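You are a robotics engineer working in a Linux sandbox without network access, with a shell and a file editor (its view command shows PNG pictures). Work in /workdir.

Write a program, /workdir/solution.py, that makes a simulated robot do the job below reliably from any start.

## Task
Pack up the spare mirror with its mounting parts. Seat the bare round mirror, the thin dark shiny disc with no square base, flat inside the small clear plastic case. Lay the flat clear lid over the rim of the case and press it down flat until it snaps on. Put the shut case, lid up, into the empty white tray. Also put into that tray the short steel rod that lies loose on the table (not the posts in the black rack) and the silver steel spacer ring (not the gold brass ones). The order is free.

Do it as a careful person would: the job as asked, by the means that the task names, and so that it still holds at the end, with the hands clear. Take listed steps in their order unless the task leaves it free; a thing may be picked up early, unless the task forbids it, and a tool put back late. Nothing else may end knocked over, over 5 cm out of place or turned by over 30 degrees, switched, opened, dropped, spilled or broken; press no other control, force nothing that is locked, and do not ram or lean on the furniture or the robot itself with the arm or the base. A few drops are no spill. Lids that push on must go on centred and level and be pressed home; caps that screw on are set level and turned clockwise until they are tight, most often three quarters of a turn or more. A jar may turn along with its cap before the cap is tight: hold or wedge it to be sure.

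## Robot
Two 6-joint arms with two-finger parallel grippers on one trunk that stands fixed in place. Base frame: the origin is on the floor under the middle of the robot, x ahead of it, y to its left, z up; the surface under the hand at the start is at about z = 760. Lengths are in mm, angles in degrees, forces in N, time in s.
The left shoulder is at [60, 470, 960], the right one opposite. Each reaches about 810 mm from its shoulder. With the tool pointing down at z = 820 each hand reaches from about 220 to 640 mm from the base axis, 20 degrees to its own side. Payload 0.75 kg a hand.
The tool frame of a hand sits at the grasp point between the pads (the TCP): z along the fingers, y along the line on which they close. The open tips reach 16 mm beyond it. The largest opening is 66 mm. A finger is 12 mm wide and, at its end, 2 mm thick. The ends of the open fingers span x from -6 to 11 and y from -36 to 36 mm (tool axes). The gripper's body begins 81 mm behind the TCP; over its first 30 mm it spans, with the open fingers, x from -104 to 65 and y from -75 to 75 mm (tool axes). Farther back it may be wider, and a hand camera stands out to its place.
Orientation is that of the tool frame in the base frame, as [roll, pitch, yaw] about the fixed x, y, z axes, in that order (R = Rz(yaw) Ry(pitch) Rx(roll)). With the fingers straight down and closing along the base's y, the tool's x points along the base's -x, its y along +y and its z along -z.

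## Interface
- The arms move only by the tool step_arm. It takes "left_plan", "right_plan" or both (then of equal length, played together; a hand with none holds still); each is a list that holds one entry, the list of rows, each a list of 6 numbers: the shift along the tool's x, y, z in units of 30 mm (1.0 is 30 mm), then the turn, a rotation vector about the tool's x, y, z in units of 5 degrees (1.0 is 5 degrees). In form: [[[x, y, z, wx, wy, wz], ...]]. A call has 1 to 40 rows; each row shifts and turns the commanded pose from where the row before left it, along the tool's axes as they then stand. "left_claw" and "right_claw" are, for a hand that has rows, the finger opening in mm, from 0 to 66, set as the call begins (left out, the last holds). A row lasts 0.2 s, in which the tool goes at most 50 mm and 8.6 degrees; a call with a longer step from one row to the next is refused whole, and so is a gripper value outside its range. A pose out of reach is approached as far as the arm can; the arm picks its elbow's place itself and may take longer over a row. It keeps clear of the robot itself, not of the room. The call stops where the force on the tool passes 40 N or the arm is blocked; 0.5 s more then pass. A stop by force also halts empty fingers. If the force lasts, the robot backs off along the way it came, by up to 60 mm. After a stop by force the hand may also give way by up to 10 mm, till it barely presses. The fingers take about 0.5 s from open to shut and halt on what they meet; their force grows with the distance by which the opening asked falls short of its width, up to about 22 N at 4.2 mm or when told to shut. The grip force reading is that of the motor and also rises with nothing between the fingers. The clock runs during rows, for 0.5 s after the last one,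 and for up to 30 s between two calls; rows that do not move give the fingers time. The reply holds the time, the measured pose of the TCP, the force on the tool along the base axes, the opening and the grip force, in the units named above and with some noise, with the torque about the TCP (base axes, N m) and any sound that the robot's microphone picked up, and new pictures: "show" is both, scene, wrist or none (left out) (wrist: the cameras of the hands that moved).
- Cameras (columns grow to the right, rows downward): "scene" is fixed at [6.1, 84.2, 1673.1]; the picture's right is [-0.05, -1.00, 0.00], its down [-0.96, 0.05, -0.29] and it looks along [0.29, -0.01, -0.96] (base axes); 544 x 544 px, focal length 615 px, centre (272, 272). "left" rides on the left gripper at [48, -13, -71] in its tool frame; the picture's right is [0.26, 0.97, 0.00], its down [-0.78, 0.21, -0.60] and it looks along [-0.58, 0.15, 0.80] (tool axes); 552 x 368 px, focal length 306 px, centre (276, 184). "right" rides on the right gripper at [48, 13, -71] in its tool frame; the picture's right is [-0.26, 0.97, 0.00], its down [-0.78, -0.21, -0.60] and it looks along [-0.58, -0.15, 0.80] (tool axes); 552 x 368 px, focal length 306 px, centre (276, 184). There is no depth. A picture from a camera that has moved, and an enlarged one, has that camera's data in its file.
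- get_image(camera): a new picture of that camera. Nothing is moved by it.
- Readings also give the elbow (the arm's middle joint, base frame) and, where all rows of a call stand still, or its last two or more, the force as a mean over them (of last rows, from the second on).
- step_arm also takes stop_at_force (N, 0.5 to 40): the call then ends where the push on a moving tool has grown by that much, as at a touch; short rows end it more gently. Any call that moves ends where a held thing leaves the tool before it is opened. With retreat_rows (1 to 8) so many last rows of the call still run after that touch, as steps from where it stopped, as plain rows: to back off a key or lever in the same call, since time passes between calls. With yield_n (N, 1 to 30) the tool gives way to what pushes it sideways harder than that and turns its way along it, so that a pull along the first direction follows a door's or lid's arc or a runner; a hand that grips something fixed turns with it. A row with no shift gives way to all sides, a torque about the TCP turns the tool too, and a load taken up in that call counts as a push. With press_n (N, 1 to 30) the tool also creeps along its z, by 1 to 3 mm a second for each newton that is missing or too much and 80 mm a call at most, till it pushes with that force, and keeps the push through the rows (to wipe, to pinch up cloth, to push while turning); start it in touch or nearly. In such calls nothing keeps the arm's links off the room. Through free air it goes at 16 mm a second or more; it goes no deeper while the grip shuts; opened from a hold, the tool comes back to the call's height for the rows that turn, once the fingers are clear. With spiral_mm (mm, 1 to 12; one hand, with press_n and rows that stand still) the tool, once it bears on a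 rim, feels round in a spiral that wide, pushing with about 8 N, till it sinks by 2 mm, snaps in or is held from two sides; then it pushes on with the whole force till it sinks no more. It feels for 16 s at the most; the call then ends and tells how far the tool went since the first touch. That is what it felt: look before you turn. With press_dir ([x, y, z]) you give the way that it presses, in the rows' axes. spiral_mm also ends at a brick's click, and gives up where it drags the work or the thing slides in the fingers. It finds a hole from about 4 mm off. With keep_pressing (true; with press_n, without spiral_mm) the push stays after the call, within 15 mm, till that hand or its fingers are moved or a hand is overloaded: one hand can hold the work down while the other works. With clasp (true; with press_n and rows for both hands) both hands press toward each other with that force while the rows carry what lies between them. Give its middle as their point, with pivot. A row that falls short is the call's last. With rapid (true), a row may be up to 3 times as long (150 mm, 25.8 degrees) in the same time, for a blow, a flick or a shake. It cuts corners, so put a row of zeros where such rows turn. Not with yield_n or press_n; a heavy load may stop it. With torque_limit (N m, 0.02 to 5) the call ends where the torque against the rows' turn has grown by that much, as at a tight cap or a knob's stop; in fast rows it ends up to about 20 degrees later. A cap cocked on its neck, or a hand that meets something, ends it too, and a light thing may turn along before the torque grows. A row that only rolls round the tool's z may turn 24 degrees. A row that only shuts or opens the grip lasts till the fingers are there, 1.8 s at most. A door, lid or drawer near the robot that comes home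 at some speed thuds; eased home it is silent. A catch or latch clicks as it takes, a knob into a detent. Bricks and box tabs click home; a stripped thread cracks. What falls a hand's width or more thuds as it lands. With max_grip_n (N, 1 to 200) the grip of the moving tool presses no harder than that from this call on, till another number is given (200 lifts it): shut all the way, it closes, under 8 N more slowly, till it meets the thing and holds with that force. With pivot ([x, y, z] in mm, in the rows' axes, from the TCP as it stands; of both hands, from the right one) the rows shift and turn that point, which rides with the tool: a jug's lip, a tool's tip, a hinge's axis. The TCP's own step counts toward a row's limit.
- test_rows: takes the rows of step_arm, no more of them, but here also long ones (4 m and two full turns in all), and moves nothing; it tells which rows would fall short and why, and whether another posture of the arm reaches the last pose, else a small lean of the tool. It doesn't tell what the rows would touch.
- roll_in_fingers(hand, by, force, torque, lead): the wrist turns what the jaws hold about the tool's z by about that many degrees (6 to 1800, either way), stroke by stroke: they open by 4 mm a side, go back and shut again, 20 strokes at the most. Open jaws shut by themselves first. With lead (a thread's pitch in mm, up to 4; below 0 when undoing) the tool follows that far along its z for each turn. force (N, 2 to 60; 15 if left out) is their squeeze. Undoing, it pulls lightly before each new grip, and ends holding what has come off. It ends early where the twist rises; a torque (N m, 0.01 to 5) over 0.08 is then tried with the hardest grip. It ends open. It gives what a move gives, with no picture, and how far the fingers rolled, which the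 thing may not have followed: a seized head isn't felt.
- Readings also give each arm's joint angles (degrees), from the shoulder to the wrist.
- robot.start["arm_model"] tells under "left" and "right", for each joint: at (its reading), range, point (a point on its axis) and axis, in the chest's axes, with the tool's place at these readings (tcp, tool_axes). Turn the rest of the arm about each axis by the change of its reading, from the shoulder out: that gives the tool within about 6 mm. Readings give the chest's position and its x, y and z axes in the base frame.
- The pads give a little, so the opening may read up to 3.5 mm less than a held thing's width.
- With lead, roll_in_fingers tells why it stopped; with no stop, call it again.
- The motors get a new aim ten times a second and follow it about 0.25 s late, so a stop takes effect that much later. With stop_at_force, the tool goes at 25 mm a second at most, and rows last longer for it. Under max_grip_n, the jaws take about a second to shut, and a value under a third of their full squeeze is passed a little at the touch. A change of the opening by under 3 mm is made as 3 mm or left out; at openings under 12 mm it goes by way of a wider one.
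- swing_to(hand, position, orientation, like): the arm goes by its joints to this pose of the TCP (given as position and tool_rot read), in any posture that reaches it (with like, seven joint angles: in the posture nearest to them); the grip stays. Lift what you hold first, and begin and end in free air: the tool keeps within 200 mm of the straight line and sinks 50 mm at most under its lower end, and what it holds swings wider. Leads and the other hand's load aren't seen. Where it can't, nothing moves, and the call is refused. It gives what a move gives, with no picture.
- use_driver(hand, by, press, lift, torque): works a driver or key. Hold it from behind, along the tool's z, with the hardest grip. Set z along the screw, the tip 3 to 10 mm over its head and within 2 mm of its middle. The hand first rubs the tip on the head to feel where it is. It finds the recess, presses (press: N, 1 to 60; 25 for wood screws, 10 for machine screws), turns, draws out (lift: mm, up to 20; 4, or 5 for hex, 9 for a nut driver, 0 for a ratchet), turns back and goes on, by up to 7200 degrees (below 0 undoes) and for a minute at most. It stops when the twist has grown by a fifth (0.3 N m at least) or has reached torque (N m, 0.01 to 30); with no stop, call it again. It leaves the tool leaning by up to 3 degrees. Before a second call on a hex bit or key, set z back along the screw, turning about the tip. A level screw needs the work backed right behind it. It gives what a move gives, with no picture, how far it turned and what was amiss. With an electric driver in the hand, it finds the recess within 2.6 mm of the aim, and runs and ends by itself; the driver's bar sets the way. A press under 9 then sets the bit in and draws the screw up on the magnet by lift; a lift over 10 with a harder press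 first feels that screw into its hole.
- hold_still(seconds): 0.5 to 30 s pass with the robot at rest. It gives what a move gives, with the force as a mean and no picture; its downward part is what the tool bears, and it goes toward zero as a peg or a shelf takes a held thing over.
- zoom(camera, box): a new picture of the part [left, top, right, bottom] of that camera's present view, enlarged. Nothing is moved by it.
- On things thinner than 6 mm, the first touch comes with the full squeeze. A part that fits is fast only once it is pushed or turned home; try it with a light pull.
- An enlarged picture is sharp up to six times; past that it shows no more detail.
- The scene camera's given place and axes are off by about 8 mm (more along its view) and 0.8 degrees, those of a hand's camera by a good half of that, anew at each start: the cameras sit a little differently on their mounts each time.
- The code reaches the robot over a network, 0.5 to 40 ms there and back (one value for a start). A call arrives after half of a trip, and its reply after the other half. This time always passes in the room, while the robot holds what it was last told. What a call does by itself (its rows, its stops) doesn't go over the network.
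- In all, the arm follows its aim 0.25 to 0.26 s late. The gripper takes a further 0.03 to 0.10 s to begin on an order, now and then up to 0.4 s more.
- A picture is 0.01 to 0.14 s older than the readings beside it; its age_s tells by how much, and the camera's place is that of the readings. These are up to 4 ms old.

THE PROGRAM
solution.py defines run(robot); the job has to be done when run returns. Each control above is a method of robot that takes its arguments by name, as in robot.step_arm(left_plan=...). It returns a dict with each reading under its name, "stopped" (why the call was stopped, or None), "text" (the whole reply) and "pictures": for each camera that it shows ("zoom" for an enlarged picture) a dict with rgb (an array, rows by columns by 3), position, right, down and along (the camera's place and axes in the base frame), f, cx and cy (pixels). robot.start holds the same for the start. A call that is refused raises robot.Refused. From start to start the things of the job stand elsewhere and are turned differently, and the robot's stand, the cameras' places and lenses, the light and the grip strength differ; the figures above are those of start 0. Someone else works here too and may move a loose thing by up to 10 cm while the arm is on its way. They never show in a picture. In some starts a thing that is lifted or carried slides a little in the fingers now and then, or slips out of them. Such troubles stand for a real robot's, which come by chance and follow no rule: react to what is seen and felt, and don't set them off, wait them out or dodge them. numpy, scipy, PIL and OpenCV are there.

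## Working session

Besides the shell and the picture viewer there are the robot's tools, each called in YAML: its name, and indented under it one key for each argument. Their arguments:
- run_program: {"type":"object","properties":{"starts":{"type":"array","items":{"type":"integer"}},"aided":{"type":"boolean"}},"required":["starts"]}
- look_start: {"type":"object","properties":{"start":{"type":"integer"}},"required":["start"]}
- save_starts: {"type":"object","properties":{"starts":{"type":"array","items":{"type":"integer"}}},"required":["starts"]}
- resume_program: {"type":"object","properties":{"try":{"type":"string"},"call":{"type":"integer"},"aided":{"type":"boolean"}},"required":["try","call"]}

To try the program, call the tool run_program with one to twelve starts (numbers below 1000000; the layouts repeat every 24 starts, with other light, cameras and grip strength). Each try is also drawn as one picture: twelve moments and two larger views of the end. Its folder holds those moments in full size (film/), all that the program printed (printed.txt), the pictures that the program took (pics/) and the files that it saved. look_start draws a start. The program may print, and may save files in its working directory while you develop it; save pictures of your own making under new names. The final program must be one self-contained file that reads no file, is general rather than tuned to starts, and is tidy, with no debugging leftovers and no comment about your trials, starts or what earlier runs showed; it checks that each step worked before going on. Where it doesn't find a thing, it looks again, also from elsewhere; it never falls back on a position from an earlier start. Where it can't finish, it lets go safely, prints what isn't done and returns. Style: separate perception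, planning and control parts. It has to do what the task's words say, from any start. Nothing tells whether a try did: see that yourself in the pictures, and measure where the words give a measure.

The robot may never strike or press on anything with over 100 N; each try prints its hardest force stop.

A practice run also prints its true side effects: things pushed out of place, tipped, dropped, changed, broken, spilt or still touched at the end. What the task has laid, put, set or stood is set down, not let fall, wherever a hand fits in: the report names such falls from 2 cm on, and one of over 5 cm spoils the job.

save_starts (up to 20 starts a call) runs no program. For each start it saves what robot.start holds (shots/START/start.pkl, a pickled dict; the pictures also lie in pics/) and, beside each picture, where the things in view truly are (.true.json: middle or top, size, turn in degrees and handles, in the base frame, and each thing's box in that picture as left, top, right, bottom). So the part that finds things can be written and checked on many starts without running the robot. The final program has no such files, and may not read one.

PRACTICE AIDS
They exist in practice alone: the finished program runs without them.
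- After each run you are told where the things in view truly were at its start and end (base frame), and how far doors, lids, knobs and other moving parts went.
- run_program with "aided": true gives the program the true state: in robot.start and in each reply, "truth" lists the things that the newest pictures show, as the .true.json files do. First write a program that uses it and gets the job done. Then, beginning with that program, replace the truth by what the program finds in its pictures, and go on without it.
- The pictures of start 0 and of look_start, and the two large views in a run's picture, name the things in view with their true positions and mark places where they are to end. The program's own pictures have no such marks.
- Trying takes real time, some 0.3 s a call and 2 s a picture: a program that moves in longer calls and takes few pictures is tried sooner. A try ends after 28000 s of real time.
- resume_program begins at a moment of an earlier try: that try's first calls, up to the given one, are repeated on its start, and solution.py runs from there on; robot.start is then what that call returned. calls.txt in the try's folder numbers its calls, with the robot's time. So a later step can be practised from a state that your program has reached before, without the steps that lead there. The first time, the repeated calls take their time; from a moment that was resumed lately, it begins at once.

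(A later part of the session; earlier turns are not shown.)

run_program:
  starts: [20,21,22,23,24,25,26,27,28,29]
  aided: true

```text
start 20: the program ran to its end; ended at 3287 s after 2257 calls; force stops 0; side effects: none; picture: runs/020_start20/film.png
truly, at the start (base frame, mm): round mirror middle [256.0, -92.0, 763.0], turned -144.0 degrees; edge case top [372.0, -35.0, 764.0], turned -18.0 degrees; clear optics case middle [372.0, -35.0, 771.0], turned -18.0 degrees; drying tray top [386.0, 259.0, 761.0], turned 55.0 degrees; steel post middle [309.0, 100.0, 766.0], turned 58.0 degrees; drying tray middle [386.0, 259.0, 769.0], turned 55.0 degrees; steel spacer middle [287.0, 7.0, 765.0], turned -7.0 degrees; lid middle [535.0, 335.0, 943.0], turned -90.0 degrees; deionised water bottle middle [535.0, 335.0, 854.0], turned -90.0 degrees; lab beaker middle [535.0, 240.0, 807.0], turned -90.0 degrees; lid middle [520.0, 160.0, 810.0], turned -90.0 degrees; optics case lid middle [350.0, -190.0, 763.0], turned -90.0 degrees; crystal jar middle [520.0, 160.0, 786.0], turned -90.0 degrees; long optical post middle [510.0, -70.0, 803.0], turned -90.0 degrees; upper mirror knob middle [517.0, -282.0, 862.0], turned to 0.0 degrees (shut 0.0, open 120.0); short optical post middle [510.0, -110.0, 791.0], turned -90.0 degrees
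truly, at the end (base frame, mm): round mirror middle [408.0, 288.0, 771.0], turned -89.0 degrees; edge case top [406.0, 286.0, 768.0], turned 145.0 degrees; clear optics case middle [406.0, 286.0, 775.0], turned 145.0 degrees; drying tray top [386.0, 259.0, 761.0], turned 55.0 degrees; steel post middle [386.0, 229.0, 770.0], turned 145.0 degrees; drying tray middle [386.0, 259.0, 769.0], turned 55.0 degrees; steel spacer middle [354.0, 244.0, 769.0], turned -42.0 degrees; lid middle [535.0, 335.0, 943.0], turned -90.0 degrees; cured mirror middle [483.0, -450.0, 768.0], turned -98.0 degrees; waveplate lever middle [563.0, -479.0, 854.0], turned to -0.0 degrees (shut 0.0, open 46.0); optics case lid middle [406.0, 286.0, 787.0], turned -36.0 degrees; deionised water bottle middle [535.0, 335.0, 854.0], turned -90.0 degrees; hex key middle [485.0, -590.0, 762.0], turned -90.0 degrees; lower mirror knob middle [541.0, -258.0, 828.0], turned to 0.0 degrees (shut 0.0, open 120.0); filter wheel middle [584.0, -668.0, 845.0], turned to 0.0 degrees (shut 0.0, open 270.0); lab beaker middle [535.0, 240.0, 807.0], turned -90.0 degrees
truly, parts that move: upper mirror knob turns from 0 (shut) to 120 (open) degrees: 0 at the start, 0 to 0 on the way, 0 at the end; lower mirror knob turns from 0 (shut) to 120 (open) degrees: 0 at the start, 0 to 0 on the way, 0 at the end; waveplate lever turns from 0 (shut) to 46 (open) degrees: -0 at the start, -0 to -0 on the way, -0 at the end; filter wheel turns from 0 (shut) to 270 (open) degrees: 0 at the start, 0 to 0 on the way, 0 at the end
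#17 the case is not where it was
#1056 the case is not where it was
#2146 the case is not where it was
#2257 the job is done
calls 2257 pics 549 cpu 215

start 21: the program ran to its end; ended at 415 s after 252 calls; force stops 0; side effects: none; picture: runs/020_start21/film.png
truly, at the start (base frame, mm): round mirror middle [246.0, 40.0, 763.0], turned 171.0 degrees; edge case top [336.0, -38.0, 764.0], turned 79.0 degrees; clear optics case middle [336.0, -38.0, 771.0], turned 79.0 degrees; drying tray top [360.0, 115.0, 761.0], turned 176.0 degrees; steel post middle [447.0, -51.0, 766.0], turned 103.0 degrees; drying tray middle [360.0, 115.0, 769.0], turned 176.0 degrees; steel spacer middle [223.0, -118.0, 765.0], turned -166.0 degrees; lid middle [520.0, 160.0, 810.0], turned -90.0 degrees; optics case lid middle [350.0, -190.0, 763.0], turned -90.0 degrees; upper mirror knob middle [517.0, -282.0, 862.0], turned to 0.0 degrees (shut 0.0, open 120.0); crystal jar middle [520.0, 160.0, 786.0], turned -90.0 degrees; thumbscrew middle [508.0, 83.0, 775.0], turned -90.0 degrees; thumbscrew middle [508.0, 37.0, 775.0], turned -90.0 degrees; lab beaker middle [535.0, 240.0, 807.0], turned -90.0 degrees; screw tray middle [520.0, 50.0, 771.0], turned -90.0 degrees; thumbscrew middle [532.0, 60.0, 775.0], turned -90.0 degrees
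truly, at the end (base frame, mm): round mirror middle [333.0, 118.0, 771.0], turned 18.0 degrees; edge case top [333.0, 117.0, 768.0], turned -93.0 degrees; clear optics case middle [333.0, 117.0, 775.0], turned -93.0 degrees; drying tray top [360.0, 115.0, 761.0], turned 176.0 degrees; steel post middle [390.0, 88.0, 770.0], turned 86.0 degrees; drying tray middle [360.0, 115.0, 769.0], turned 176.0 degrees; steel spacer middle [387.0, 130.0, 769.0], turned -169.0 degrees; waveplate lever middle [563.0, -479.0, 854.0], turned to -0.0 degrees (shut 0.0, open 46.0); cured mirror middle [483.0, -450.0, 768.0], turned -98.0 degrees; deionised water bottle middle [535.0, 335.0, 854.0], turned -90.0 degrees; hex key middle [485.0, -590.0, 762.0], turned -90.0 degrees; filter wheel middle [584.0, -668.0, 845.0], turned to 0.0 degrees (shut 0.0, open 270.0); lab beaker middle [535.0, 240.0, 807.0], turned -90.0 degrees; lint-free cloth middle [602.0, 678.0, 763.0], its own corners [[492.0, 792.0, 763.0], [486.0, 575.0, 764.0], [706.0, 568.0, 763.0], [711.0, 786.0, 764.0]], 100% lying open; optics case lid middle [333.0, 117.0, 787.0], turned 86.0 degrees; lid middle [520.0, 160.0, 810.0], turned -90.0 degrees
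truly, parts that move: upper mirror knob turns from 0 (shut) to 120 (open) degrees: 0 at the start, 0 to 0 on the way, 0 at the end; lower mirror knob turns from 0 (shut) to 120 (open) degrees: 0 at the start, 0 to 0 on the way, 0 at the end; waveplate lever turns from 0 (shut) to 46 (open) degrees: -0 at the start, -0 to -0 on the way, -0 at the end; filter wheel turns from 0 (shut) to 270 (open) degrees: 0 at the start, 0 to 0 on the way, 0 at the end
#188 the rod is not where it was
#252 the job is done
calls 252 pics 73 cpu 20

start 22: the program ran to its end; ended at 314 s after 172 calls; force stops 0; side effects: none; picture: runs/020_start22/film.png
truly, at the start (base frame, mm): round mirror middle [247.0, -49.0, 763.0], turned 132.0 degrees; edge case top [434.0, 21.0, 764.0], turned 50.0 degrees; clear optics case middle [434.0, 21.0, 771.0], turned 50.0 degrees; drying tray top [383.0, 333.0, 761.0], turned -178.0 degrees; steel post middle [314.0, 66.0, 766.0], turned 41.0 degrees; drying tray middle [383.0, 333.0, 769.0], turned -178.0 degrees; steel spacer middle [335.0, 211.0, 765.0], turned -97.0 degrees; lid middle [535.0, 435.0, 943.0], turned -90.0 degrees; lid middle [520.0, 260.0, 810.0], turned -90.0 degrees; optics case lid middle [350.0, -90.0, 763.0], turned -90.0 degrees; deionised water bottle middle [535.0, 435.0, 854.0], turned -90.0 degrees; lab beaker middle [535.0, 340.0, 807.0], turned -90.0 degrees; upper mirror knob middle [517.0, -182.0, 862.0], turned to 0.0 degrees (shut 0.0, open 120.0); crystal jar middle [520.0, 260.0, 786.0], turned -90.0 degrees; long optical post middle [510.0, 30.0, 803.0], turned -90.0 degrees; short optical post middle [510.0, -10.0, 791.0], turned -90.0 degrees
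truly, at the end (base frame, mm): round mirror middle [446.0, 35.0, 767.0], turned 152.0 degrees; edge case top [435.0, 21.0, 764.0], turned 50.0 degrees; clear optics case middle [435.0, 21.0, 771.0], turned 50.0 degrees; drying tray top [383.0, 333.0, 761.0], turned -178.0 degrees; steel post middle [359.0, 360.0, 770.0], turned 92.0 degrees; drying tray middle [383.0, 333.0, 769.0], turned -178.0 degrees; steel spacer middle [351.0, 315.0, 769.0], turned -141.0 degrees; lid middle [535.0, 435.0, 943.0], turned -90.0 degrees; deionised water bottle middle [535.0, 435.0, 854.0], turned -90.0 degrees; hex key middle [485.0, -490.0, 762.0], turned -90.0 degrees; waveplate lever middle [564.0, -379.0, 854.0], turned to -0.0 degrees (shut 0.0, open 46.0); cured mirror middle [483.0, -350.0, 768.0], turned -98.0 degrees; filter wheel middle [584.0, -568.0, 845.0], turned to 0.0 degrees (shut 0.0, open 270.0); beam shutter middle [560.0, -642.0, 865.0], slid to 0.0 (shut 0.0, open 25.0); lab beaker middle [535.0, 340.0, 807.0], turned -90.0 degrees; upper mirror knob middle [517.0, -182.0, 862.0], turned to 0.0 degrees (shut 0.0, open 120.0)
truly, parts that move: upper mirror knob turns from 0 (shut) to 120 (open) degrees: 0 at the start, 0 to 0 on the way, 0 at the end; lower mirror knob turns from 0 (shut) to 120 (open) degrees: 0 at the start, 0 to 0 on the way, 0 at the end; waveplate lever turns from 0 (shut) to 46 (open) degrees: -0 at the start, -0 to -0 on the way, -0 at the end; filter wheel turns from 0 (shut) to 270 (open) degrees: 0 at the start, 0 to 0 on the way, 0 at the end; beam shutter slides from 0 (shut) to 25 (open) mm: 0 at the start, 0 to 0 on the way, 0 at the end
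#133 the right arm cannot reach [443.  19. 798.]
#170 the mirror is nowhere to be seen
#172 the mirror is not in the case; the lid is not snapped on; the case is not in the tray
calls 172 pics 58 cpu 19

start 23: the program ran to its end; ended at 283 s after 176 calls; force stops 0; side effects: none; picture: runs/020_start23/film.png
truly, at the start (base frame, mm): round mirror middle [294.0, -57.0, 763.0], turned 159.0 degrees; edge case top [350.0, -20.0, 764.0], turned -90.0 degrees; clear optics case middle [350.0, -20.0, 771.0], turned -90.0 degrees; drying tray top [307.0, 190.0, 761.0], turned -152.0 degrees; steel post middle [433.0, 30.0, 766.0], turned 23.0 degrees; drying tray middle [307.0, 190.0, 769.0], turned -152.0 degrees; steel spacer middle [285.0, 58.0, 765.0], turned -179.0 degrees; optics case lid middle [350.0, -140.0, 763.0], turned -90.0 degrees; upper mirror knob middle [517.0, -232.0, 862.0], turned to 0.0 degrees (shut 0.0, open 120.0); long optical post middle [510.0, -20.0, 803.0], turned -90.0 degrees; short optical post middle [510.0, -60.0, 791.0], turned -90.0 degrees; lower mirror knob middle [541.0, -208.0, 828.0], turned to 0.0 degrees (shut 0.0, open 120.0); post rack middle [510.0, -80.0, 773.0], turned -90.0 degrees; lid middle [520.0, 210.0, 810.0], turned -90.0 degrees; thumbscrew middle [508.0, 87.0, 775.0], turned -90.0 degrees; thumbscrew middle [532.0, 64.0, 775.0], turned -90.0 degrees
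truly, at the end (base frame, mm): round mirror middle [330.0, 204.0, 771.0], turned -112.0 degrees; edge case top [332.0, 204.0, 768.0], turned 118.0 degrees; clear optics case middle [332.0, 204.0, 775.0], turned 118.0 degrees; drying tray top [307.0, 190.0, 761.0], turned -152.0 degrees; steel post middle [287.0, 161.0, 770.0], turned 118.0 degrees; drying tray middle [307.0, 190.0, 769.0], turned -152.0 degrees; steel spacer middle [278.0, 194.0, 769.0], turned -150.0 degrees; waveplate lever middle [564.0, -428.0, 854.0], turned to -0.0 degrees (shut 0.0, open 46.0); deionised water bottle middle [535.0, 385.0, 854.0], turned -90.0 degrees; cured mirror middle [483.0, -400.0, 768.0], turned -98.0 degrees; hex key middle [485.0, -540.0, 762.0], turned -90.0 degrees; filter wheel middle [584.0, -618.0, 845.0], turned to 0.0 degrees (shut 0.0, open 270.0); optics case lid middle [332.0, 204.0, 787.0], turned 117.0 degrees; lab beaker middle [535.0, 290.0, 807.0], turned -90.0 degrees; beam shutter middle [560.0, -692.0, 865.0], slid to 0.0 (shut 0.0, open 25.0); lid middle [520.0, 210.0, 810.0], turned -90.0 degrees
truly, parts that move: upper mirror knob turns from 0 (shut) to 120 (open) degrees: 0 at the start, 0 to 0 on the way, 0 at the end; lower mirror knob turns from 0 (shut) to 120 (open) degrees: 0 at the start, 0 to 0 on the way, 0 at the end; waveplate lever turns from 0 (shut) to 46 (open) degrees: -0 at the start, -0 to -0 on the way, -0 at the end; filter wheel turns from 0 (shut) to 270 (open) degrees: 0 at the start, 0 to 0 on the way, 0 at the end; beam shutter slides from 0 (shut) to 25 (open) mm: 0 at the start, 0 to 0 on the way, 0 at the end
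#176 the job is done
calls 176 pics 50 cpu 14

start 24: the program ran to its end; ended at 235 s after 158 calls; force stops 0; side effects: none; picture: runs/020_start24/film.png
truly, at the start (base frame, mm): round mirror middle [259.0, -66.0, 763.0], turned -166.0 degrees; edge case top [337.0, 15.0, 764.0], turned -5.0 degrees; clear optics case middle [337.0, 15.0, 771.0], turned -5.0 degrees; drying tray top [353.0, 292.0, 761.0], turned -178.0 degrees; steel post middle [357.0, 162.0, 766.0], turned 91.0 degrees; drying tray middle [353.0, 292.0, 769.0], turned -178.0 degrees; steel spacer middle [225.0, 101.0, 765.0], turned -66.0 degrees; lid middle [535.0, 385.0, 943.0], turned -90.0 degrees; lid middle [520.0, 210.0, 810.0], turned -90.0 degrees; deionised water bottle middle [535.0, 385.0, 854.0], turned -90.0 degrees; long optical post middle [510.0, -20.0, 803.0], turned -90.0 degrees; lab beaker middle [535.0, 290.0, 807.0], turned -90.0 degrees; optics case lid middle [350.0, -140.0, 763.0], turned -90.0 degrees; short optical post middle [510.0, -60.0, 791.0], turned -90.0 degrees; crystal jar middle [520.0, 210.0, 786.0], turned -90.0 degrees; post rack middle [510.0, -80.0, 773.0], turned -90.0 degrees
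truly, at the end (base frame, mm): round mirror middle [326.0, 288.0, 771.0], turned -163.0 degrees; edge case top [327.0, 290.0, 768.0], turned -87.0 degrees; clear optics case middle [327.0, 290.0, 775.0], turned -87.0 degrees; drying tray top [353.0, 292.0, 761.0], turned -178.0 degrees; steel post middle [384.0, 321.0, 770.0], turned 92.0 degrees; drying tray middle [353.0, 292.0, 769.0], turned -178.0 degrees; steel spacer middle [379.0, 276.0, 769.0], turned -64.0 degrees; lid middle [535.0, 385.0, 943.0], turned -90.0 degrees; optics case lid middle [327.0, 290.0, 787.0], turned 92.0 degrees; waveplate lever middle [564.0, -429.0, 854.0], turned to -0.0 degrees (shut 0.0, open 46.0); deionised water bottle middle [535.0, 385.0, 854.0], turned -90.0 degrees; cured mirror middle [483.0, -400.0, 768.0], turned -98.0 degrees; hex key middle [485.0, -540.0, 762.0], turned -90.0 degrees; upper mirror knob middle [517.0, -232.0, 862.0], turned to 0.0 degrees (shut 0.0, open 120.0); filter wheel middle [584.0, -618.0, 845.0], turned to 0.0 degrees (shut 0.0, open 270.0); lab beaker middle [535.0, 290.0, 807.0], turned -90.0 degrees
truly, parts that move: upper mirror knob turns from 0 (shut) to 120 (open) degrees: 0 at the start, 0 to 0 on the way, 0 at the end; lower mirror knob turns from 0 (shut) to 120 (open) degrees: 0 at the start, 0 to 0 on the way, 0 at the end; waveplate lever turns from 0 (shut) to 46 (open) degrees: -0 at the start, -0 to -0 on the way, -0 at the end; filter wheel turns from 0 (shut) to 270 (open) degrees: 0 at the start, 0 to 0 on the way, 0 at the end
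#158 the job is done
calls 158 pics 48 cpu 12

start 25: the program ran to its end; ended at 303 s after 196 calls; force stops 0; side effects: none; picture: runs/020_start25/film.png
truly, at the start (base frame, mm): round mirror middle [229.0, -42.0, 763.0], turned 43.0 degrees; edge case top [318.0, -22.0, 764.0], turned -25.0 degrees; clear optics case middle [318.0, -22.0, 771.0], turned -25.0 degrees; drying tray top [281.0, 209.0, 761.0], turned -121.0 degrees; steel post middle [416.0, 19.0, 766.0], turned -70.0 degrees; drying tray middle [281.0, 209.0, 769.0], turned -121.0 degrees; steel spacer middle [340.0, 49.0, 765.0], turned 122.0 degrees; optics case lid middle [350.0, -140.0, 763.0], turned -90.0 degrees; lid middle [520.0, 210.0, 810.0], turned -90.0 degrees; lid middle [535.0, 385.0, 943.0], turned -90.0 degrees; upper mirror knob middle [517.0, -232.0, 862.0], turned to 0.0 degrees (shut 0.0, open 120.0); crystal jar middle [520.0, 210.0, 786.0], turned -90.0 degrees; long optical post middle [510.0, -20.0, 803.0], turned -90.0 degrees; short optical post middle [510.0, -60.0, 791.0], turned -90.0 degrees; lab beaker middle [535.0, 290.0, 807.0], turned -90.0 degrees; thumbscrew middle [508.0, 133.0, 775.0], turned -90.0 degrees
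truly, at the end (base frame, mm): round mirror middle [268.0, 186.0, 771.0], turned 104.0 degrees; edge case top [267.0, 185.0, 768.0], turned -31.0 degrees; clear optics case middle [267.0, 185.0, 775.0], turned -31.0 degrees; drying tray top [281.0, 209.0, 761.0], turned -121.0 degrees; steel post middle [279.0, 249.0, 770.0], turned -31.0 degrees; drying tray middle [281.0, 209.0, 769.0], turned -121.0 degrees; steel spacer middle [309.0, 221.0, 769.0], turned -104.0 degrees; waveplate lever middle [564.0, -429.0, 854.0], turned to -0.0 degrees (shut 0.0, open 46.0); cured mirror middle [483.0, -400.0, 768.0], turned -98.0 degrees; hex key middle [485.0, -540.0, 762.0], turned -90.0 degrees; upper mirror knob middle [517.0, -232.0, 862.0], turned to 0.0 degrees (shut 0.0, open 120.0); lab beaker middle [535.0, 290.0, 807.0], turned -90.0 degrees; filter wheel middle [584.0, -618.0, 845.0], turned to 0.0 degrees (shut 0.0, open 270.0); optics case lid middle [267.0, 185.0, 787.0], turned 148.0 degrees; beam shutter middle [560.0, -692.0, 865.0], slid to 0.0 (shut 0.0, open 25.0); lid middle [520.0, 210.0, 810.0], turned -90.0 degrees
truly, parts that move: upper mirror knob turns from 0 (shut) to 120 (open) degrees: 0 at the start, 0 to 0 on the way, 0 at the end; lower mirror knob turns from 0 (shut) to 120 (open) degrees: 0 at the start, 0 to 0 on the way, 0 at the end; filter wheel turns from 0 (shut) to 270 (open) degrees: 0 at the start, 0 to 0 on the way, 0 at the end; waveplate lever turns from 0 (shut) to 46 (open) degrees: -0 at the start, -0 to -0 on the way, -0 at the end; beam shutter slides from 0 (shut) to 25 (open) mm: 0 at the start, 0 to 0 on the way, 0 at the end
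#116 the left arm was stopped: stopped in row 12 (left hand): the held thing left the tool; the commanded pose is now the measured one
#196 the job is done
calls 196 pics 59 cpu 16

start 26: the program ran to its end; ended at 568 s after 306 calls; force stops 3, the hardest at 48 N; side effects: none; picture: runs/020_start26/film.png
truly, at the start (base frame, mm): round mirror middle [229.0, -107.0, 763.0], turned -36.0 degrees; edge case top [339.0, 78.0, 764.0], turned -126.0 degrees; clear optics case middle [339.0, 78.0, 771.0], turned -126.0 degrees; drying tray top [392.0, 219.0, 761.0], turned 86.0 degrees; steel post middle [448.0, -49.0, 766.0], turned -60.0 degrees; drying tray middle [392.0, 219.0, 769.0], turned 86.0 degrees; steel spacer middle [278.0, 3.0, 765.0], turned 42.0 degrees; optics case lid middle [350.0, -140.0, 763.0], turned -90.0 degrees; long optical post middle [510.0, -20.0, 803.0], turned -90.0 degrees; short optical post middle [510.0, -60.0, 791.0], turned -90.0 degrees; post rack middle [510.0, -80.0, 773.0], turned -90.0 degrees; upper mirror knob middle [517.0, -232.0, 862.0], turned to 0.0 degrees (shut 0.0, open 120.0); lid middle [535.0, 385.0, 943.0], turned -90.0 degrees; lower mirror knob middle [541.0, -208.0, 828.0], turned to 0.0 degrees (shut 0.0, open 120.0); lid middle [520.0, 210.0, 810.0], turned -90.0 degrees; thumbscrew middle [508.0, 87.0, 775.0], turned -90.0 degrees
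truly, at the end (base frame, mm): round mirror middle [340.0, 22.0, 767.0], turned -6.0 degrees; edge case top [340.0, 22.0, 764.0], turned 121.0 degrees; clear optics case middle [340.0, 22.0, 771.0], turned 121.0 degrees; drying tray top [392.0, 219.0, 761.0], turned 86.0 degrees; steel post middle [415.0, 241.0, 770.0], turned -5.0 degrees; drying tray middle [392.0, 219.0, 769.0], turned 86.0 degrees; steel spacer middle [378.0, 252.0, 769.0], turned 81.0 degrees; waveplate lever middle [564.0, -428.0, 854.0], turned to -0.0 degrees (shut 0.0, open 46.0); cured mirror middle [483.0, -400.0, 768.0], turned -98.0 degrees; hex key middle [485.0, -540.0, 762.0], turned -90.0 degrees; deionised water bottle middle [535.0, 385.0, 854.0], turned -90.0 degrees; upper mirror knob middle [517.0, -232.0, 862.0], turned to 0.0 degrees (shut 0.0, open 120.0); filter wheel middle [584.0, -618.0, 845.0], turned to 0.0 degrees (shut 0.0, open 270.0); lab beaker middle [535.0, 290.0, 807.0], turned -90.0 degrees; lower mirror knob middle [541.0, -208.0, 828.0], turned to 0.0 degrees (shut 0.0, open 120.0); lid middle [520.0, 210.0, 810.0], turned -90.0 degrees
truly, parts that move: upper mirror knob turns from 0 (shut) to 120 (open) degrees: 0 at the start, 0 to 0 on the way, 0 at the end; lower mirror knob turns from 0 (shut) to 120 (open) degrees: 0 at the start, 0 to 0 on the way, 0 at the end; waveplate lever turns from 0 (shut) to 46 (open) degrees: -0 at the start, -0 to -0 on the way, -0 at the end; filter wheel turns from 0 (shut) to 270 (open) degrees: 0 at the start, 0 to 0 on the way, 0 at the end
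#123 the case is not where it was
#127 the left arm was stopped: stopped in row 3 (left hand): the force on the tool passed its limit at 40 N (the readings are from after the stop); the commanded pose is now the measured one
#132 the left arm was stopped: stopped in row 6 (left hand): the force on the tool passed its limit at 48 N (the readings are from after the stop); the commanded pose is now the measured one
#167 the lid is not where it was
#199 the lid is nowhere to be seen
#304 the lid is nowhere to be seen
#306 the lid is not snapped on; the case is not in the tray
calls 306 pics 93 cpu 36

start 27: the program ran to its end; ended at 303 s after 198 calls; force stops 0; side effects: none; picture: runs/020_start27/film.png
truly, at the start (base frame, mm): round mirror middle [258.0, -41.0, 763.0], turned 148.0 degrees; edge case top [386.0, -26.0, 764.0], turned -102.0 degrees; clear optics case middle [386.0, -26.0, 771.0], turned -102.0 degrees; drying tray top [327.0, 306.0, 761.0], turned 64.0 degrees; steel post middle [456.0, 186.0, 766.0], turned 174.0 degrees; drying tray middle [327.0, 306.0, 769.0], turned 64.0 degrees; steel spacer middle [349.0, 55.0, 765.0], turned 172.0 degrees; long optical post middle [510.0, -20.0, 803.0], turned -90.0 degrees; optics case lid middle [350.0, -140.0, 763.0], turned -90.0 degrees; short optical post middle [510.0, -60.0, 791.0], turned -90.0 degrees; post rack middle [510.0, -80.0, 773.0], turned -90.0 degrees; thumbscrew middle [508.0, 87.0, 775.0], turned -90.0 degrees; lid middle [535.0, 385.0, 943.0], turned -90.0 degrees; thumbscrew middle [532.0, 64.0, 775.0], turned -90.0 degrees; screw tray middle [520.0, 100.0, 771.0], turned -90.0 degrees; thumbscrew middle [508.0, 133.0, 775.0], turned -90.0 degrees
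truly, at the end (base frame, mm): round mirror middle [340.0, 329.0, 771.0], turned -147.0 degrees; edge case top [340.0, 331.0, 768.0], turned 155.0 degrees; clear optics case middle [340.0, 331.0, 775.0], turned 155.0 degrees; drying tray top [327.0, 306.0, 761.0], turned 64.0 degrees; steel post middle [339.0, 265.0, 770.0], turned 154.0 degrees; drying tray middle [327.0, 306.0, 769.0], turned 64.0 degrees; steel spacer middle [294.0, 278.0, 769.0], turned -155.0 degrees; optics case lid middle [340.0, 331.0, 787.0], turned 154.0 degrees; waveplate lever middle [564.0, -429.0, 854.0], turned to -0.0 degrees (shut 0.0, open 46.0); cured mirror middle [483.0, -400.0, 768.0], turned -98.0 degrees; hex key middle [485.0, -540.0, 762.0], turned -90.0 degrees; filter wheel middle [584.0, -618.0, 845.0], turned to 0.0 degrees (shut 0.0, open 270.0); lab beaker middle [535.0, 290.0, 807.0], turned -90.0 degrees; beam shutter middle [560.0, -692.0, 865.0], slid to 0.0 (shut 0.0, open 25.0); lid middle [520.0, 210.0, 810.0], turned -90.0 degrees; crystal jar middle [520.0, 210.0, 786.0], turned -90.0 degrees
truly, parts that move: upper mirror knob turns from 0 (shut) to 120 (open) degrees: 0 at the start, 0 to 0 on the way, 0 at the end; lower mirror knob turns from 0 (shut) to 120 (open) degrees: 0 at the start, 0 to 0 on the way, 0 at the end; waveplate lever turns from 0 (shut) to 46 (open) degrees: -0 at the start, -0 to -0 on the way, -0 at the end; filter wheel turns from 0 (shut) to 270 (open) degrees: 0 at the start, 0 to 0 on the way, 0 at the end; beam shutter slides from 0 (shut) to 25 (open) mm: 0 at the start, 0 to 0 on the way, 0 at the end
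#43 the mirror is not where it was
#198 the job is done
calls 198 pics 65 cpu 17

start 28: the program ran to its end; ended at 310 s after 206 calls; force stops 0; side effects: none; picture: runs/020_start28/film.png
truly, at the start (base frame, mm): round mirror middle [225.0, -63.0, 763.0], turned -105.0 degrees; edge case top [378.0, -26.0, 764.0], turned -163.0 degrees; clear optics case middle [378.0, -26.0, 771.0], turned -163.0 degrees; drying tray top [393.0, 250.0, 761.0], turned 12.0 degrees; steel post middle [293.0, 143.0, 766.0], turned -174.0 degrees; drying tray middle [393.0, 250.0, 769.0], turned 12.0 degrees; steel spacer middle [391.0, 133.0, 765.0], turned -174.0 degrees; lid middle [535.0, 385.0, 943.0], turned -90.0 degrees; deionised water bottle middle [535.0, 385.0, 854.0], turned -90.0 degrees; optics case lid middle [350.0, -140.0, 763.0], turned -90.0 degrees; long optical post middle [510.0, -20.0, 803.0], turned -90.0 degrees; lab beaker middle [535.0, 290.0, 807.0], turned -90.0 degrees; upper mirror knob middle [517.0, -232.0, 862.0], turned to 0.0 degrees (shut 0.0, open 120.0); short optical post middle [510.0, -60.0, 791.0], turned -90.0 degrees; post rack middle [510.0, -80.0, 773.0], turned -90.0 degrees; lid middle [520.0, 210.0, 810.0], turned -90.0 degrees
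truly, at the end (base frame, mm): round mirror middle [367.0, 240.0, 771.0], turned -92.0 degrees; edge case top [368.0, 245.0, 768.0], turned 102.0 degrees; clear optics case middle [368.0, 245.0, 775.0], turned 102.0 degrees; drying tray top [393.0, 250.0, 761.0], turned 12.0 degrees; steel post middle [430.0, 233.0, 770.0], turned -78.0 degrees; drying tray middle [393.0, 250.0, 769.0], turned 12.0 degrees; steel spacer middle [413.0, 272.0, 769.0], turned -69.0 degrees; lid middle [535.0, 385.0, 943.0], turned -90.0 degrees; waveplate lever middle [564.0, -429.0, 854.0], turned to -0.0 degrees (shut 0.0, open 46.0); cured mirror middle [483.0, -400.0, 768.0], turned -98.0 degrees; hex key middle [485.0, -540.0, 762.0], turned -90.0 degrees; deionised water bottle middle [535.0, 385.0, 854.0], turned -90.0 degrees; upper mirror knob middle [517.0, -232.0, 862.0], turned to 0.0 degrees (shut 0.0, open 120.0); optics case lid middle [368.0, 245.0, 787.0], turned 102.0 degrees; filter wheel middle [584.0, -618.0, 845.0], turned to 0.0 degrees (shut 0.0, open 270.0); beam shutter middle [560.0, -692.0, 865.0], slid to 0.0 (shut 0.0, open 25.0)
truly, parts that move: upper mirror knob turns from 0 (shut) to 120 (open) degrees: 0 at the start, 0 to 0 on the way, 0 at the end; lower mirror knob turns from 0 (shut) to 120 (open) degrees: 0 at the start, 0 to 0 on the way, 0 at the end; waveplate lever turns from 0 (shut) to 46 (open) degrees: -0 at the start, -0 to -0 on the way, -0 at the end; filter wheel turns from 0 (shut) to 270 (open) degrees: 0 at the start, 0 to 0 on the way, 0 at the end; beam shutter slides from 0 (shut) to 25 (open) mm: 0 at the start, 0 to 0 on the way, 0 at the end
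#48 the mirror is not where it was
#206 the job is done
calls 206 pics 69 cpu 18

start 29: the program ran to its end; ended at 277 s after 179 calls; force stops 0; side effects: none; picture: runs/020_start29/film.png
truly, at the start (base frame, mm): round mirror middle [317.0, -63.0, 763.0], turned 11.0 degrees; edge case top [404.0, -46.0, 764.0], turned 67.0 degrees; clear optics case middle [404.0, -46.0, 771.0], turned 67.0 degrees; drying tray top [362.0, 221.0, 761.0], turned 158.0 degrees; steel post middle [352.0, 60.0, 766.0], turned -100.0 degrees; drying tray middle [362.0, 221.0, 769.0], turned 158.0 degrees; steel spacer middle [280.0, 62.0, 765.0], turned 27.0 degrees; optics case lid middle [350.0, -140.0, 763.0], turned -90.0 degrees; long optical post middle [510.0, -20.0, 803.0], turned -90.0 degrees; short optical post middle [510.0, -60.0, 791.0], turned -90.0 degrees; lid middle [520.0, 210.0, 810.0], turned -90.0 degrees; post rack middle [510.0, -80.0, 773.0], turned -90.0 degrees; crystal jar middle [520.0, 210.0, 786.0], turned -90.0 degrees; lower mirror knob middle [541.0, -208.0, 828.0], turned to 0.0 degrees (shut 0.0, open 120.0); lab beaker middle [535.0, 290.0, 807.0], turned -90.0 degrees; thumbscrew middle [508.0, 133.0, 775.0], turned -90.0 degrees
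truly, at the end (base frame, mm): round mirror middle [336.0, 239.0, 771.0], turned -144.0 degrees; edge case top [338.0, 232.0, 768.0], turned 68.0 degrees; clear optics case middle [338.0, 232.0, 775.0], turned 68.0 degrees; drying tray top [362.0, 221.0, 761.0], turned 158.0 degrees; steel post middle [383.0, 187.0, 770.0], turned -112.0 degrees; drying tray middle [362.0, 221.0, 769.0], turned 158.0 degrees; steel spacer middle [408.0, 227.0, 769.0], turned 95.0 degrees; waveplate lever middle [564.0, -428.0, 854.0], turned to -0.0 degrees (shut 0.0, open 46.0); cured mirror middle [483.0, -400.0, 768.0], turned -98.0 degrees; deionised water bottle middle [535.0, 385.0, 854.0], turned -90.0 degrees; hex key middle [485.0, -540.0, 762.0], turned -90.0 degrees; upper mirror knob middle [517.0, -232.0, 862.0], turned to 0.0 degrees (shut 0.0, open 120.0); optics case lid middle [338.0, 232.0, 787.0], turned -112.0 degrees; filter wheel middle [584.0, -618.0, 845.0], turned to 0.0 degrees (shut 0.0, open 270.0); lab beaker middle [535.0, 290.0, 807.0], turned -90.0 degrees; lower mirror knob middle [541.0, -208.0, 828.0], turned to 0.0 degrees (shut 0.0, open 120.0)
truly, parts that move: lower mirror knob turns from 0 (shut) to 120 (open) degrees: 0 at the start, 0 to 0 on the way, 0 at the end; waveplate lever turns from 0 (shut) to 46 (open) degrees: -0 at the start, -0 to -0 on the way, -0 at the end; upper mirror knob turns from 0 (shut) to 120 (open) degrees: 0 at the start, 0 to 0 on the way, 0 at the end; filter wheel turns from 0 (shut) to 270 (open) degrees: 0 at the start, 0 to 0 on the way, 0 at the end
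#179 the job is done
calls 179 pics 54 cpu 14
```

```bash
cd /workdir && echo 20; grep -E "PLAN|!!|spot case" runs/020_start20/trace.txt | head -24 | cut -c1-150; grep -E "sees case" runs/020_start20/trace.txt | sed -n 4,14p | cut -c1-150; echo 22; grep -E "PLAN|!!|spot (case|mirror)" runs/020_start22/trace.txt | cut -c1-150;  grep -A22 "PLAN mirror" runs/020_start22/trace.txt | cut -c1-170 | tail -24; echo 26;  awk -F'[# ]' '$2>=92 && $2<=200' runs/020_start26/trace.txt | cut -c1-190
```

```text
20
#9   spot case: (378.4,-36.1,760.0 y162.6 t0.0) s1.00
#9 PLAN case -> None right cost 7.0
#17 !! the case is not where it was
#28   spot case: (423.7,-72.3,760.0 y163.5 t0.0) s1.00
#28 PLAN case -> None right cost 9.2
#47 PLAN case -> None right cost 6.5
#67 PLAN case -> None right cost 6.4
#85 PLAN case -> None right cost 6.5
#104 PLAN case -> None right cost 6.7
#122 PLAN case -> None right cost 6.5
#142 PLAN case -> None right cost 6.5
#163 PLAN case -> None right cost 6.4
#185 PLAN case -> None right cost 6.4
#202 PLAN case -> None right cost 6.5
#222 PLAN case -> None right cost 6.5
#243 PLAN case -> None right cost 6.5
#262 PLAN case -> None right cost 6.3
#280 PLAN case -> None right cost 6.5
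#313   spot case: (349.8,-14.7,760.0 y-119.3 t0.0) s1.00
#313 PLAN case -> None right cost 6.6
#332 PLAN case -> None right cost 6.5
#351 PLAN case -> None right cost 6.5
#371 PLAN case -> None right cost 6.4
#390 PLAN case -> None right cost 6.3
#30   r sees case: (423.7,-72.3,760.0 y163.3 t0.0) moved 0.0 s1.00 v1.00 hand (411.8,-72.0,797.7 y-16.8 t1.1) 
#32   r sees case: (423.7,-72.0,760.0 y163.4 t0.0) moved 0.3 s0.99 v0.85 hand (424.1,-72.6,783.7 y-16.8 t0.5) 
#47   r sees case: (349.1,-15.6,760.0 y-119.3 t0.0) moved 0.4 s1.00 v1.00 hand (341.7,-29.5,808.4 y60.6 t0.3) 
#49   r sees case: (349.2,-15.6,760.0 y-119.4 t0.0) moved 0.1 s1.00 v1.00 hand (342.5,-30.0,807.1 y60.7 t0.1) 
#51   r sees case: (349.1,-15.5,759.9 y-119.8 t0.0) moved 0.2 s1.00 v0.84 hand (348.6,-13.9,786.6 y60.3 t0.1) 
#67   r sees case: (350.0,-15.7,760.0 y-119.5 t0.0) moved 0.5 s1.00 v1.00 hand (340.8,-29.4,805.2 y60.4 t0.4) 
#69   r sees case: (350.2,-15.8,760.0 y-119.5 t0.0) moved 0.2 s1.00 v1.00 hand (341.9,-28.8,806.3 y60.5 t0.0) 
#71   r sees case: (350.0,-15.6,760.0 y-120.0 t0.0) moved 0.2 s1.00 v0.84 hand (350.6,-15.5,787.7 y60.5 t0.1) 
#85   r sees case: (349.2,-15.7,760.0 y-119.4 t0.0) moved 0.4 s1.00 v1.00 hand (341.2,-27.9,807.2 y60.4 t0.4) 
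#87   r sees case: (349.1,-15.6,760.0 y-119.4 t0.0) moved 0.1 s1.00 v1.00 hand (341.0,-29.2,806.1 y60.4 t0.3) 
#89   r sees case: (349.2,-15.5,760.0 y-119.8 t0.0) moved 0.2 s1.00 v0.84 hand (350.1,-16.0,788.5 y60.5 t0.2) 
22
#10   spot case: (442.2,18.6,760.0 y49.9 t0.0) s1.00
#10   spot mirror: NO
#14   spot mirror: (254.5,-49.4,760.0 y0.0 t0.0) s1.00
#14 PLAN mirror -> case left cost 15.2
#43 PLAN lid -> None right cost 1.2
#63 PLAN spacer ring -> tray left cost 0.0
#88 PLAN rod -> tray left cost 0.1
#110 PLAN lid -> case right cost 18.9
#133 !! the right arm cannot reach [443.  19. 798.]
#145   spot case: (443.4,18.5,760.1 y49.7 t0.0) s0.99
#145   spot mirror: NO
#147   spot mirror: NO
#152   spot mirror: NO
#154   spot mirror: NO
#158   spot mirror: NO
#160   spot mirror: NO
#162   spot mirror: NO
#164   spot mirror: NO
#168   spot mirror: NO
#170   spot mirror: NO
#170 !! the mirror is nowhere to be seen
#172 !! the mirror is not in the case; the lid is not snapped on; the case is not in the tray
#14 PLAN mirror -> case left cost 15.2
#20   l sees mirror: (254.1,-49.2,759.9 y0.0 t0.0) moved 0.5 s0.98 v1.00 hand (252.2,-46.8,800.1 y-45.1 t7.7) 
#22   l sees mirror: (254.3,-49.3,759.9 y0.0 t0.0) moved 0.2 s0.97 v1.00 hand (254.7,-48.1,767.9 y-44.9 t7.8) 
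#27   lowered 4>3.6/5N 4>3.5/3N 2>3.2/3N 2>1.4/4N 0>0.5/3N off [ 0.5 -0.6  0.5 -0.2 -0.1  0.1]
#28   grip w24.1
#30   held mirror (-2.4,0.0,-2.8 y0.0 t8.4) w24.1 
#32   held mirror (-2.4,0.0,-2.8 y0.0 t8.4) w24.1 
#32   l sees case: (442.2,18.6,760.0 y49.7 t0.0) moved 0.0 s0.97 v0.58 hand (428.5,47.6,800.4 y-24.6 t8.3) 
#35   held mirror (-2.4,0.0,-2.8 y0.0 t8.4) w24.1 
#35   is_gone case False
#40   lowered 4>2.6/5N 2>2.8/3N 2>1.5/3N 0>0.6/8N off [-0.3 -0.3  0.6 -0.  -0.1  0.5]
#43   l sees mirror: (442.8,18.7,764.0 y-24.9 t0.0) moved 1.0 s0.97 v1.00 hand (443.2,18.0,806.3 y-24.2 t8.5) 
#43 PLAN lid -> None right cost 1.2
#47   r sees lid: (356.8,-91.6,760.0 y89.5 t0.0) moved 0.2 s0.95 v1.00 hand (358.0,-119.7,801.8 y89.8 t1.4) 
#49   r sees lid: (356.8,-91.5,759.9 y89.4 t0.0) moved 0.1 s0.96 v1.00 hand (357.2,-99.2,770.9 y89.0 t0.3) 
#52   lowered 4>4.0/5N 2>1.9/5N 0>-0.1/4N off [ 0.2  0.3 -0.1 -0.1  0.1 -0.3]
#53   grip w51.3
#56   held lid (5.8,0.0,-2.4 y0.1 t0.4) w51.3 
#60   lowered 4>4.7/4N 2>1.8/4N 0>-0.5/7N off [ 0.6  0.1 -0.5  0.   0.1 -0.1]
#63   r sees lid: (275.2,0.1,760.0 y-0.2 t0.0) moved 0.4 s0.95 v1.00 hand (255.1,-0.4,807.1 y-0.4 t0.4) 
#63 PLAN spacer ring -> tray left cost 0.0
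#67   l sees spacer ring: (345.1,209.7,760.0 y0.0 t0.0) moved 0.1 s0.98 v1.00 hand (345.4,216.3,798.2 y0.6 t1.1) 
#69   l sees spacer ring: (345.1,209.7,759.9 y0.0 t0.0) moved 0.1 s0.97 v1.00 hand (344.6,210.1,773.8 y-0.3 t0.5) 
26
#92    {}  F [-5.3, -10.6, 14.4] p [343.7, 15.8, 802.5]
#93    {}  F [-9.0, -14.6, 15.1] p [343.7, 15.8, 802.5]
#94    {}  F [8.3, 16.2, 19.7] p [343.8, 15.7, 802.4]
#95    {}  F [8.1, 14.7, 23.3] p [343.8, 15.6, 802.4]
#96    {}  F [-2.7, -4.4, 21.4] p [343.8, 15.5, 802.4]
#97    {}  F [-10.8, -18.1, 22.8] p [343.8, 15.6, 802.4]
#98    {}  F [9.1, 14.2, 32.3] p [344.0, 15.8, 802.3]
#99    {}  F [-8.7, -16.1, 29.1] p [344.0, 15.9, 802.3]
#100    {}  F [5.4, 5.6, 33.3] p [344.0, 15.9, 802.3]
#101    {}  F [-8.6, -13.9, 34.1] p [344.0, 15.9, 802.3]
#102    {'stopped': 'stopped in row 2 (right hand): the force on the tool passed its limit at 42 N (the readings are from after the stop); the commanded pose is now the measured one', 'stopp
#103    {'heard': 'snap'}  F [-0.1, -0.1, -8.1] p [343.0, 14.6, 822.1]
#106   r sees lid: (335.5,16.1,780.3 y-59.8 t0.0) moved 1.5 s0.97 v1.00 hand (329.1,28.8,813.1 y-59.7 t0.3) 
#106 PLAN lid -> case left cost 0.2
#110   l sees lid: (334.7,15.7,780.3 y-59.3 t0.0) moved 0.9 s0.99 v1.00 hand (326.6,41.8,797.0 y-59.9 t1.8) 
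#112   l sees lid: (334.4,15.9,780.4 y-60.5 t0.0) moved 0.4 s0.96 v1.00 hand (331.2,23.9,789.9 y-59.4 t0.7) 
#114   lowered 4>4.3/5N 2>-0.4/4N off [-0.2  1.2 -0.4  0.2  0.   0.2]
#115   grip w51.3
#117   held lid (9.6,0.1,-3.6 y0.9 t0.5) w51.3 
#119   held lid (9.7,0.1,-3.8 y0.9 t0.5) w51.3 
#119   l sees case: NO hand (376.8,61.9,803.6 y-60.9 t0.2) 
#121   held lid (9.6,0.1,-3.6 y0.9 t0.4) w51.3 
#121   l sees case: NO hand (287.9,124.6,808.4 y-60.2 t0.3) 
#123   held lid (9.7,0.1,-3.7 y0.9 t0.5) w51.3 
#123   l sees case: NO hand (257.5,103.4,804.4 y-60.6 t0.3) 
#123 !! the case is not where it was
#125   held lid (9.7,0.1,-3.7 y0.8 t0.3) w51.3 
#127    {'stopped': 'stopped in row 3 (left hand): the force on the tool passed its limit at 40 N (the readings are from after the stop); the commanded pose is now the measured one', 'stoppe
#127 !! the left arm was stopped: stopped in row 3 (left hand): the force on the tool passed its limit at 40 N (the readings are from after the stop); the commanded pose is now the measured 
#130   held lid (9.2,0.2,-2.6 y0.4 t0.8) w51.3 
#132    {'stopped': 'stopped in row 6 (left hand): the force on the tool passed its limit at 48 N (the readings are from after the stop); the commanded pose is now the measured one', 'stoppe
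#132 !! the left arm was stopped: stopped in row 6 (left hand): the force on the tool passed its limit at 48 N (the readings are from after the stop); the commanded pose is now the measured 
#141   spot tray: (390.1,210.3,760.1 y84.7 t0.0) s0.93
#141   spot case: NO
#141   spot lid: (265.6,84.7,760.0 y-59.6 t0.0) s0.99
#141   spot rod: (441.1,-58.7,760.0 y28.8 t0.0) s0.98
#141   spot spacer ring: (272.2,-4.1,760.0 y0.0 t0.0) s1.00
#141   spot mirror: NO
#143   spot case: (258.7,85.7,760.0 y-60.2 t0.0) s1.00
#143   spot mirror: (257.9,85.6,763.9 y29.8 t0.0) s0.98
#143 PLAN case -> None left cost 10.5
#145   l sees case: (257.8,85.6,760.0 y-59.9 t0.0) moved 0.8 s0.98 v1.00 hand (250.3,100.1,804.4 y-60.3 t0.2) 
#147   l sees case: (257.8,85.6,760.2 y-60.3 t0.0) moved 0.0 s0.96 v0.98 hand (257.4,85.6,785.2 y-59.7 t0.2) 
#150   lowered 4>5.1/6N 2>2.4/6N 0>-0.2/5N off [-0.4  0.5 -0.2 -0.   0.   0. ]
#151   grip w52.2
#154   held case (-1.3,0.0,-6.7 y0.0 t0.6) w52.2 
#158   lowered 4>4.4/4N 2>1.1/5N 0>-0.1/5N off [-0.2  0.9 -0.1  0.2  0.1  0. ]
#161   l sees case: (333.8,14.3,760.1 y-60.0 t0.0) moved 1.9 s0.98 v1.00 hand (327.6,28.5,804.9 y-60.0 t0.3) 
#161 PLAN lid -> case left cost 0.2
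#163   l sees lid: NO hand (254.6,103.3,809.0 y-59.4 t0.5) 
#165   l sees lid: NO hand (235.5,132.2,830.9 y-59.3 t1.2) 
#167   l sees lid: NO hand (246.6,117.6,827.2 y-34.4 t0.7) 
#167 !! the lid is not where it was
#175   spot tray: (390.1,210.3,760.1 y84.7 t0.0) s0.94
#175   spot case: (334.3,14.2,760.1 y-60.2 t0.0) s0.97
#175   spot lid: NO
#175   spot rod: (441.1,-58.7,760.0 y28.8 t0.0) s0.99
#175   spot spacer ring: (272.2,-4.1,760.0 y0.0 t0.0) s1.00
#175   spot mirror: (334.6,14.1,764.0 y29.8 t0.0) s0.92
#177   spot lid: NO
#181   spot lid: NO
#183   spot lid: NO
#187   spot lid: NO
#189   spot lid: NO
#191   spot lid: NO
#193   spot lid: NO
#197   spot lid: NO
#199   spot lid: NO
#199 !! the lid is nowhere to be seen
#199 PLAN spacer ring -> tray left cost 0.0
```

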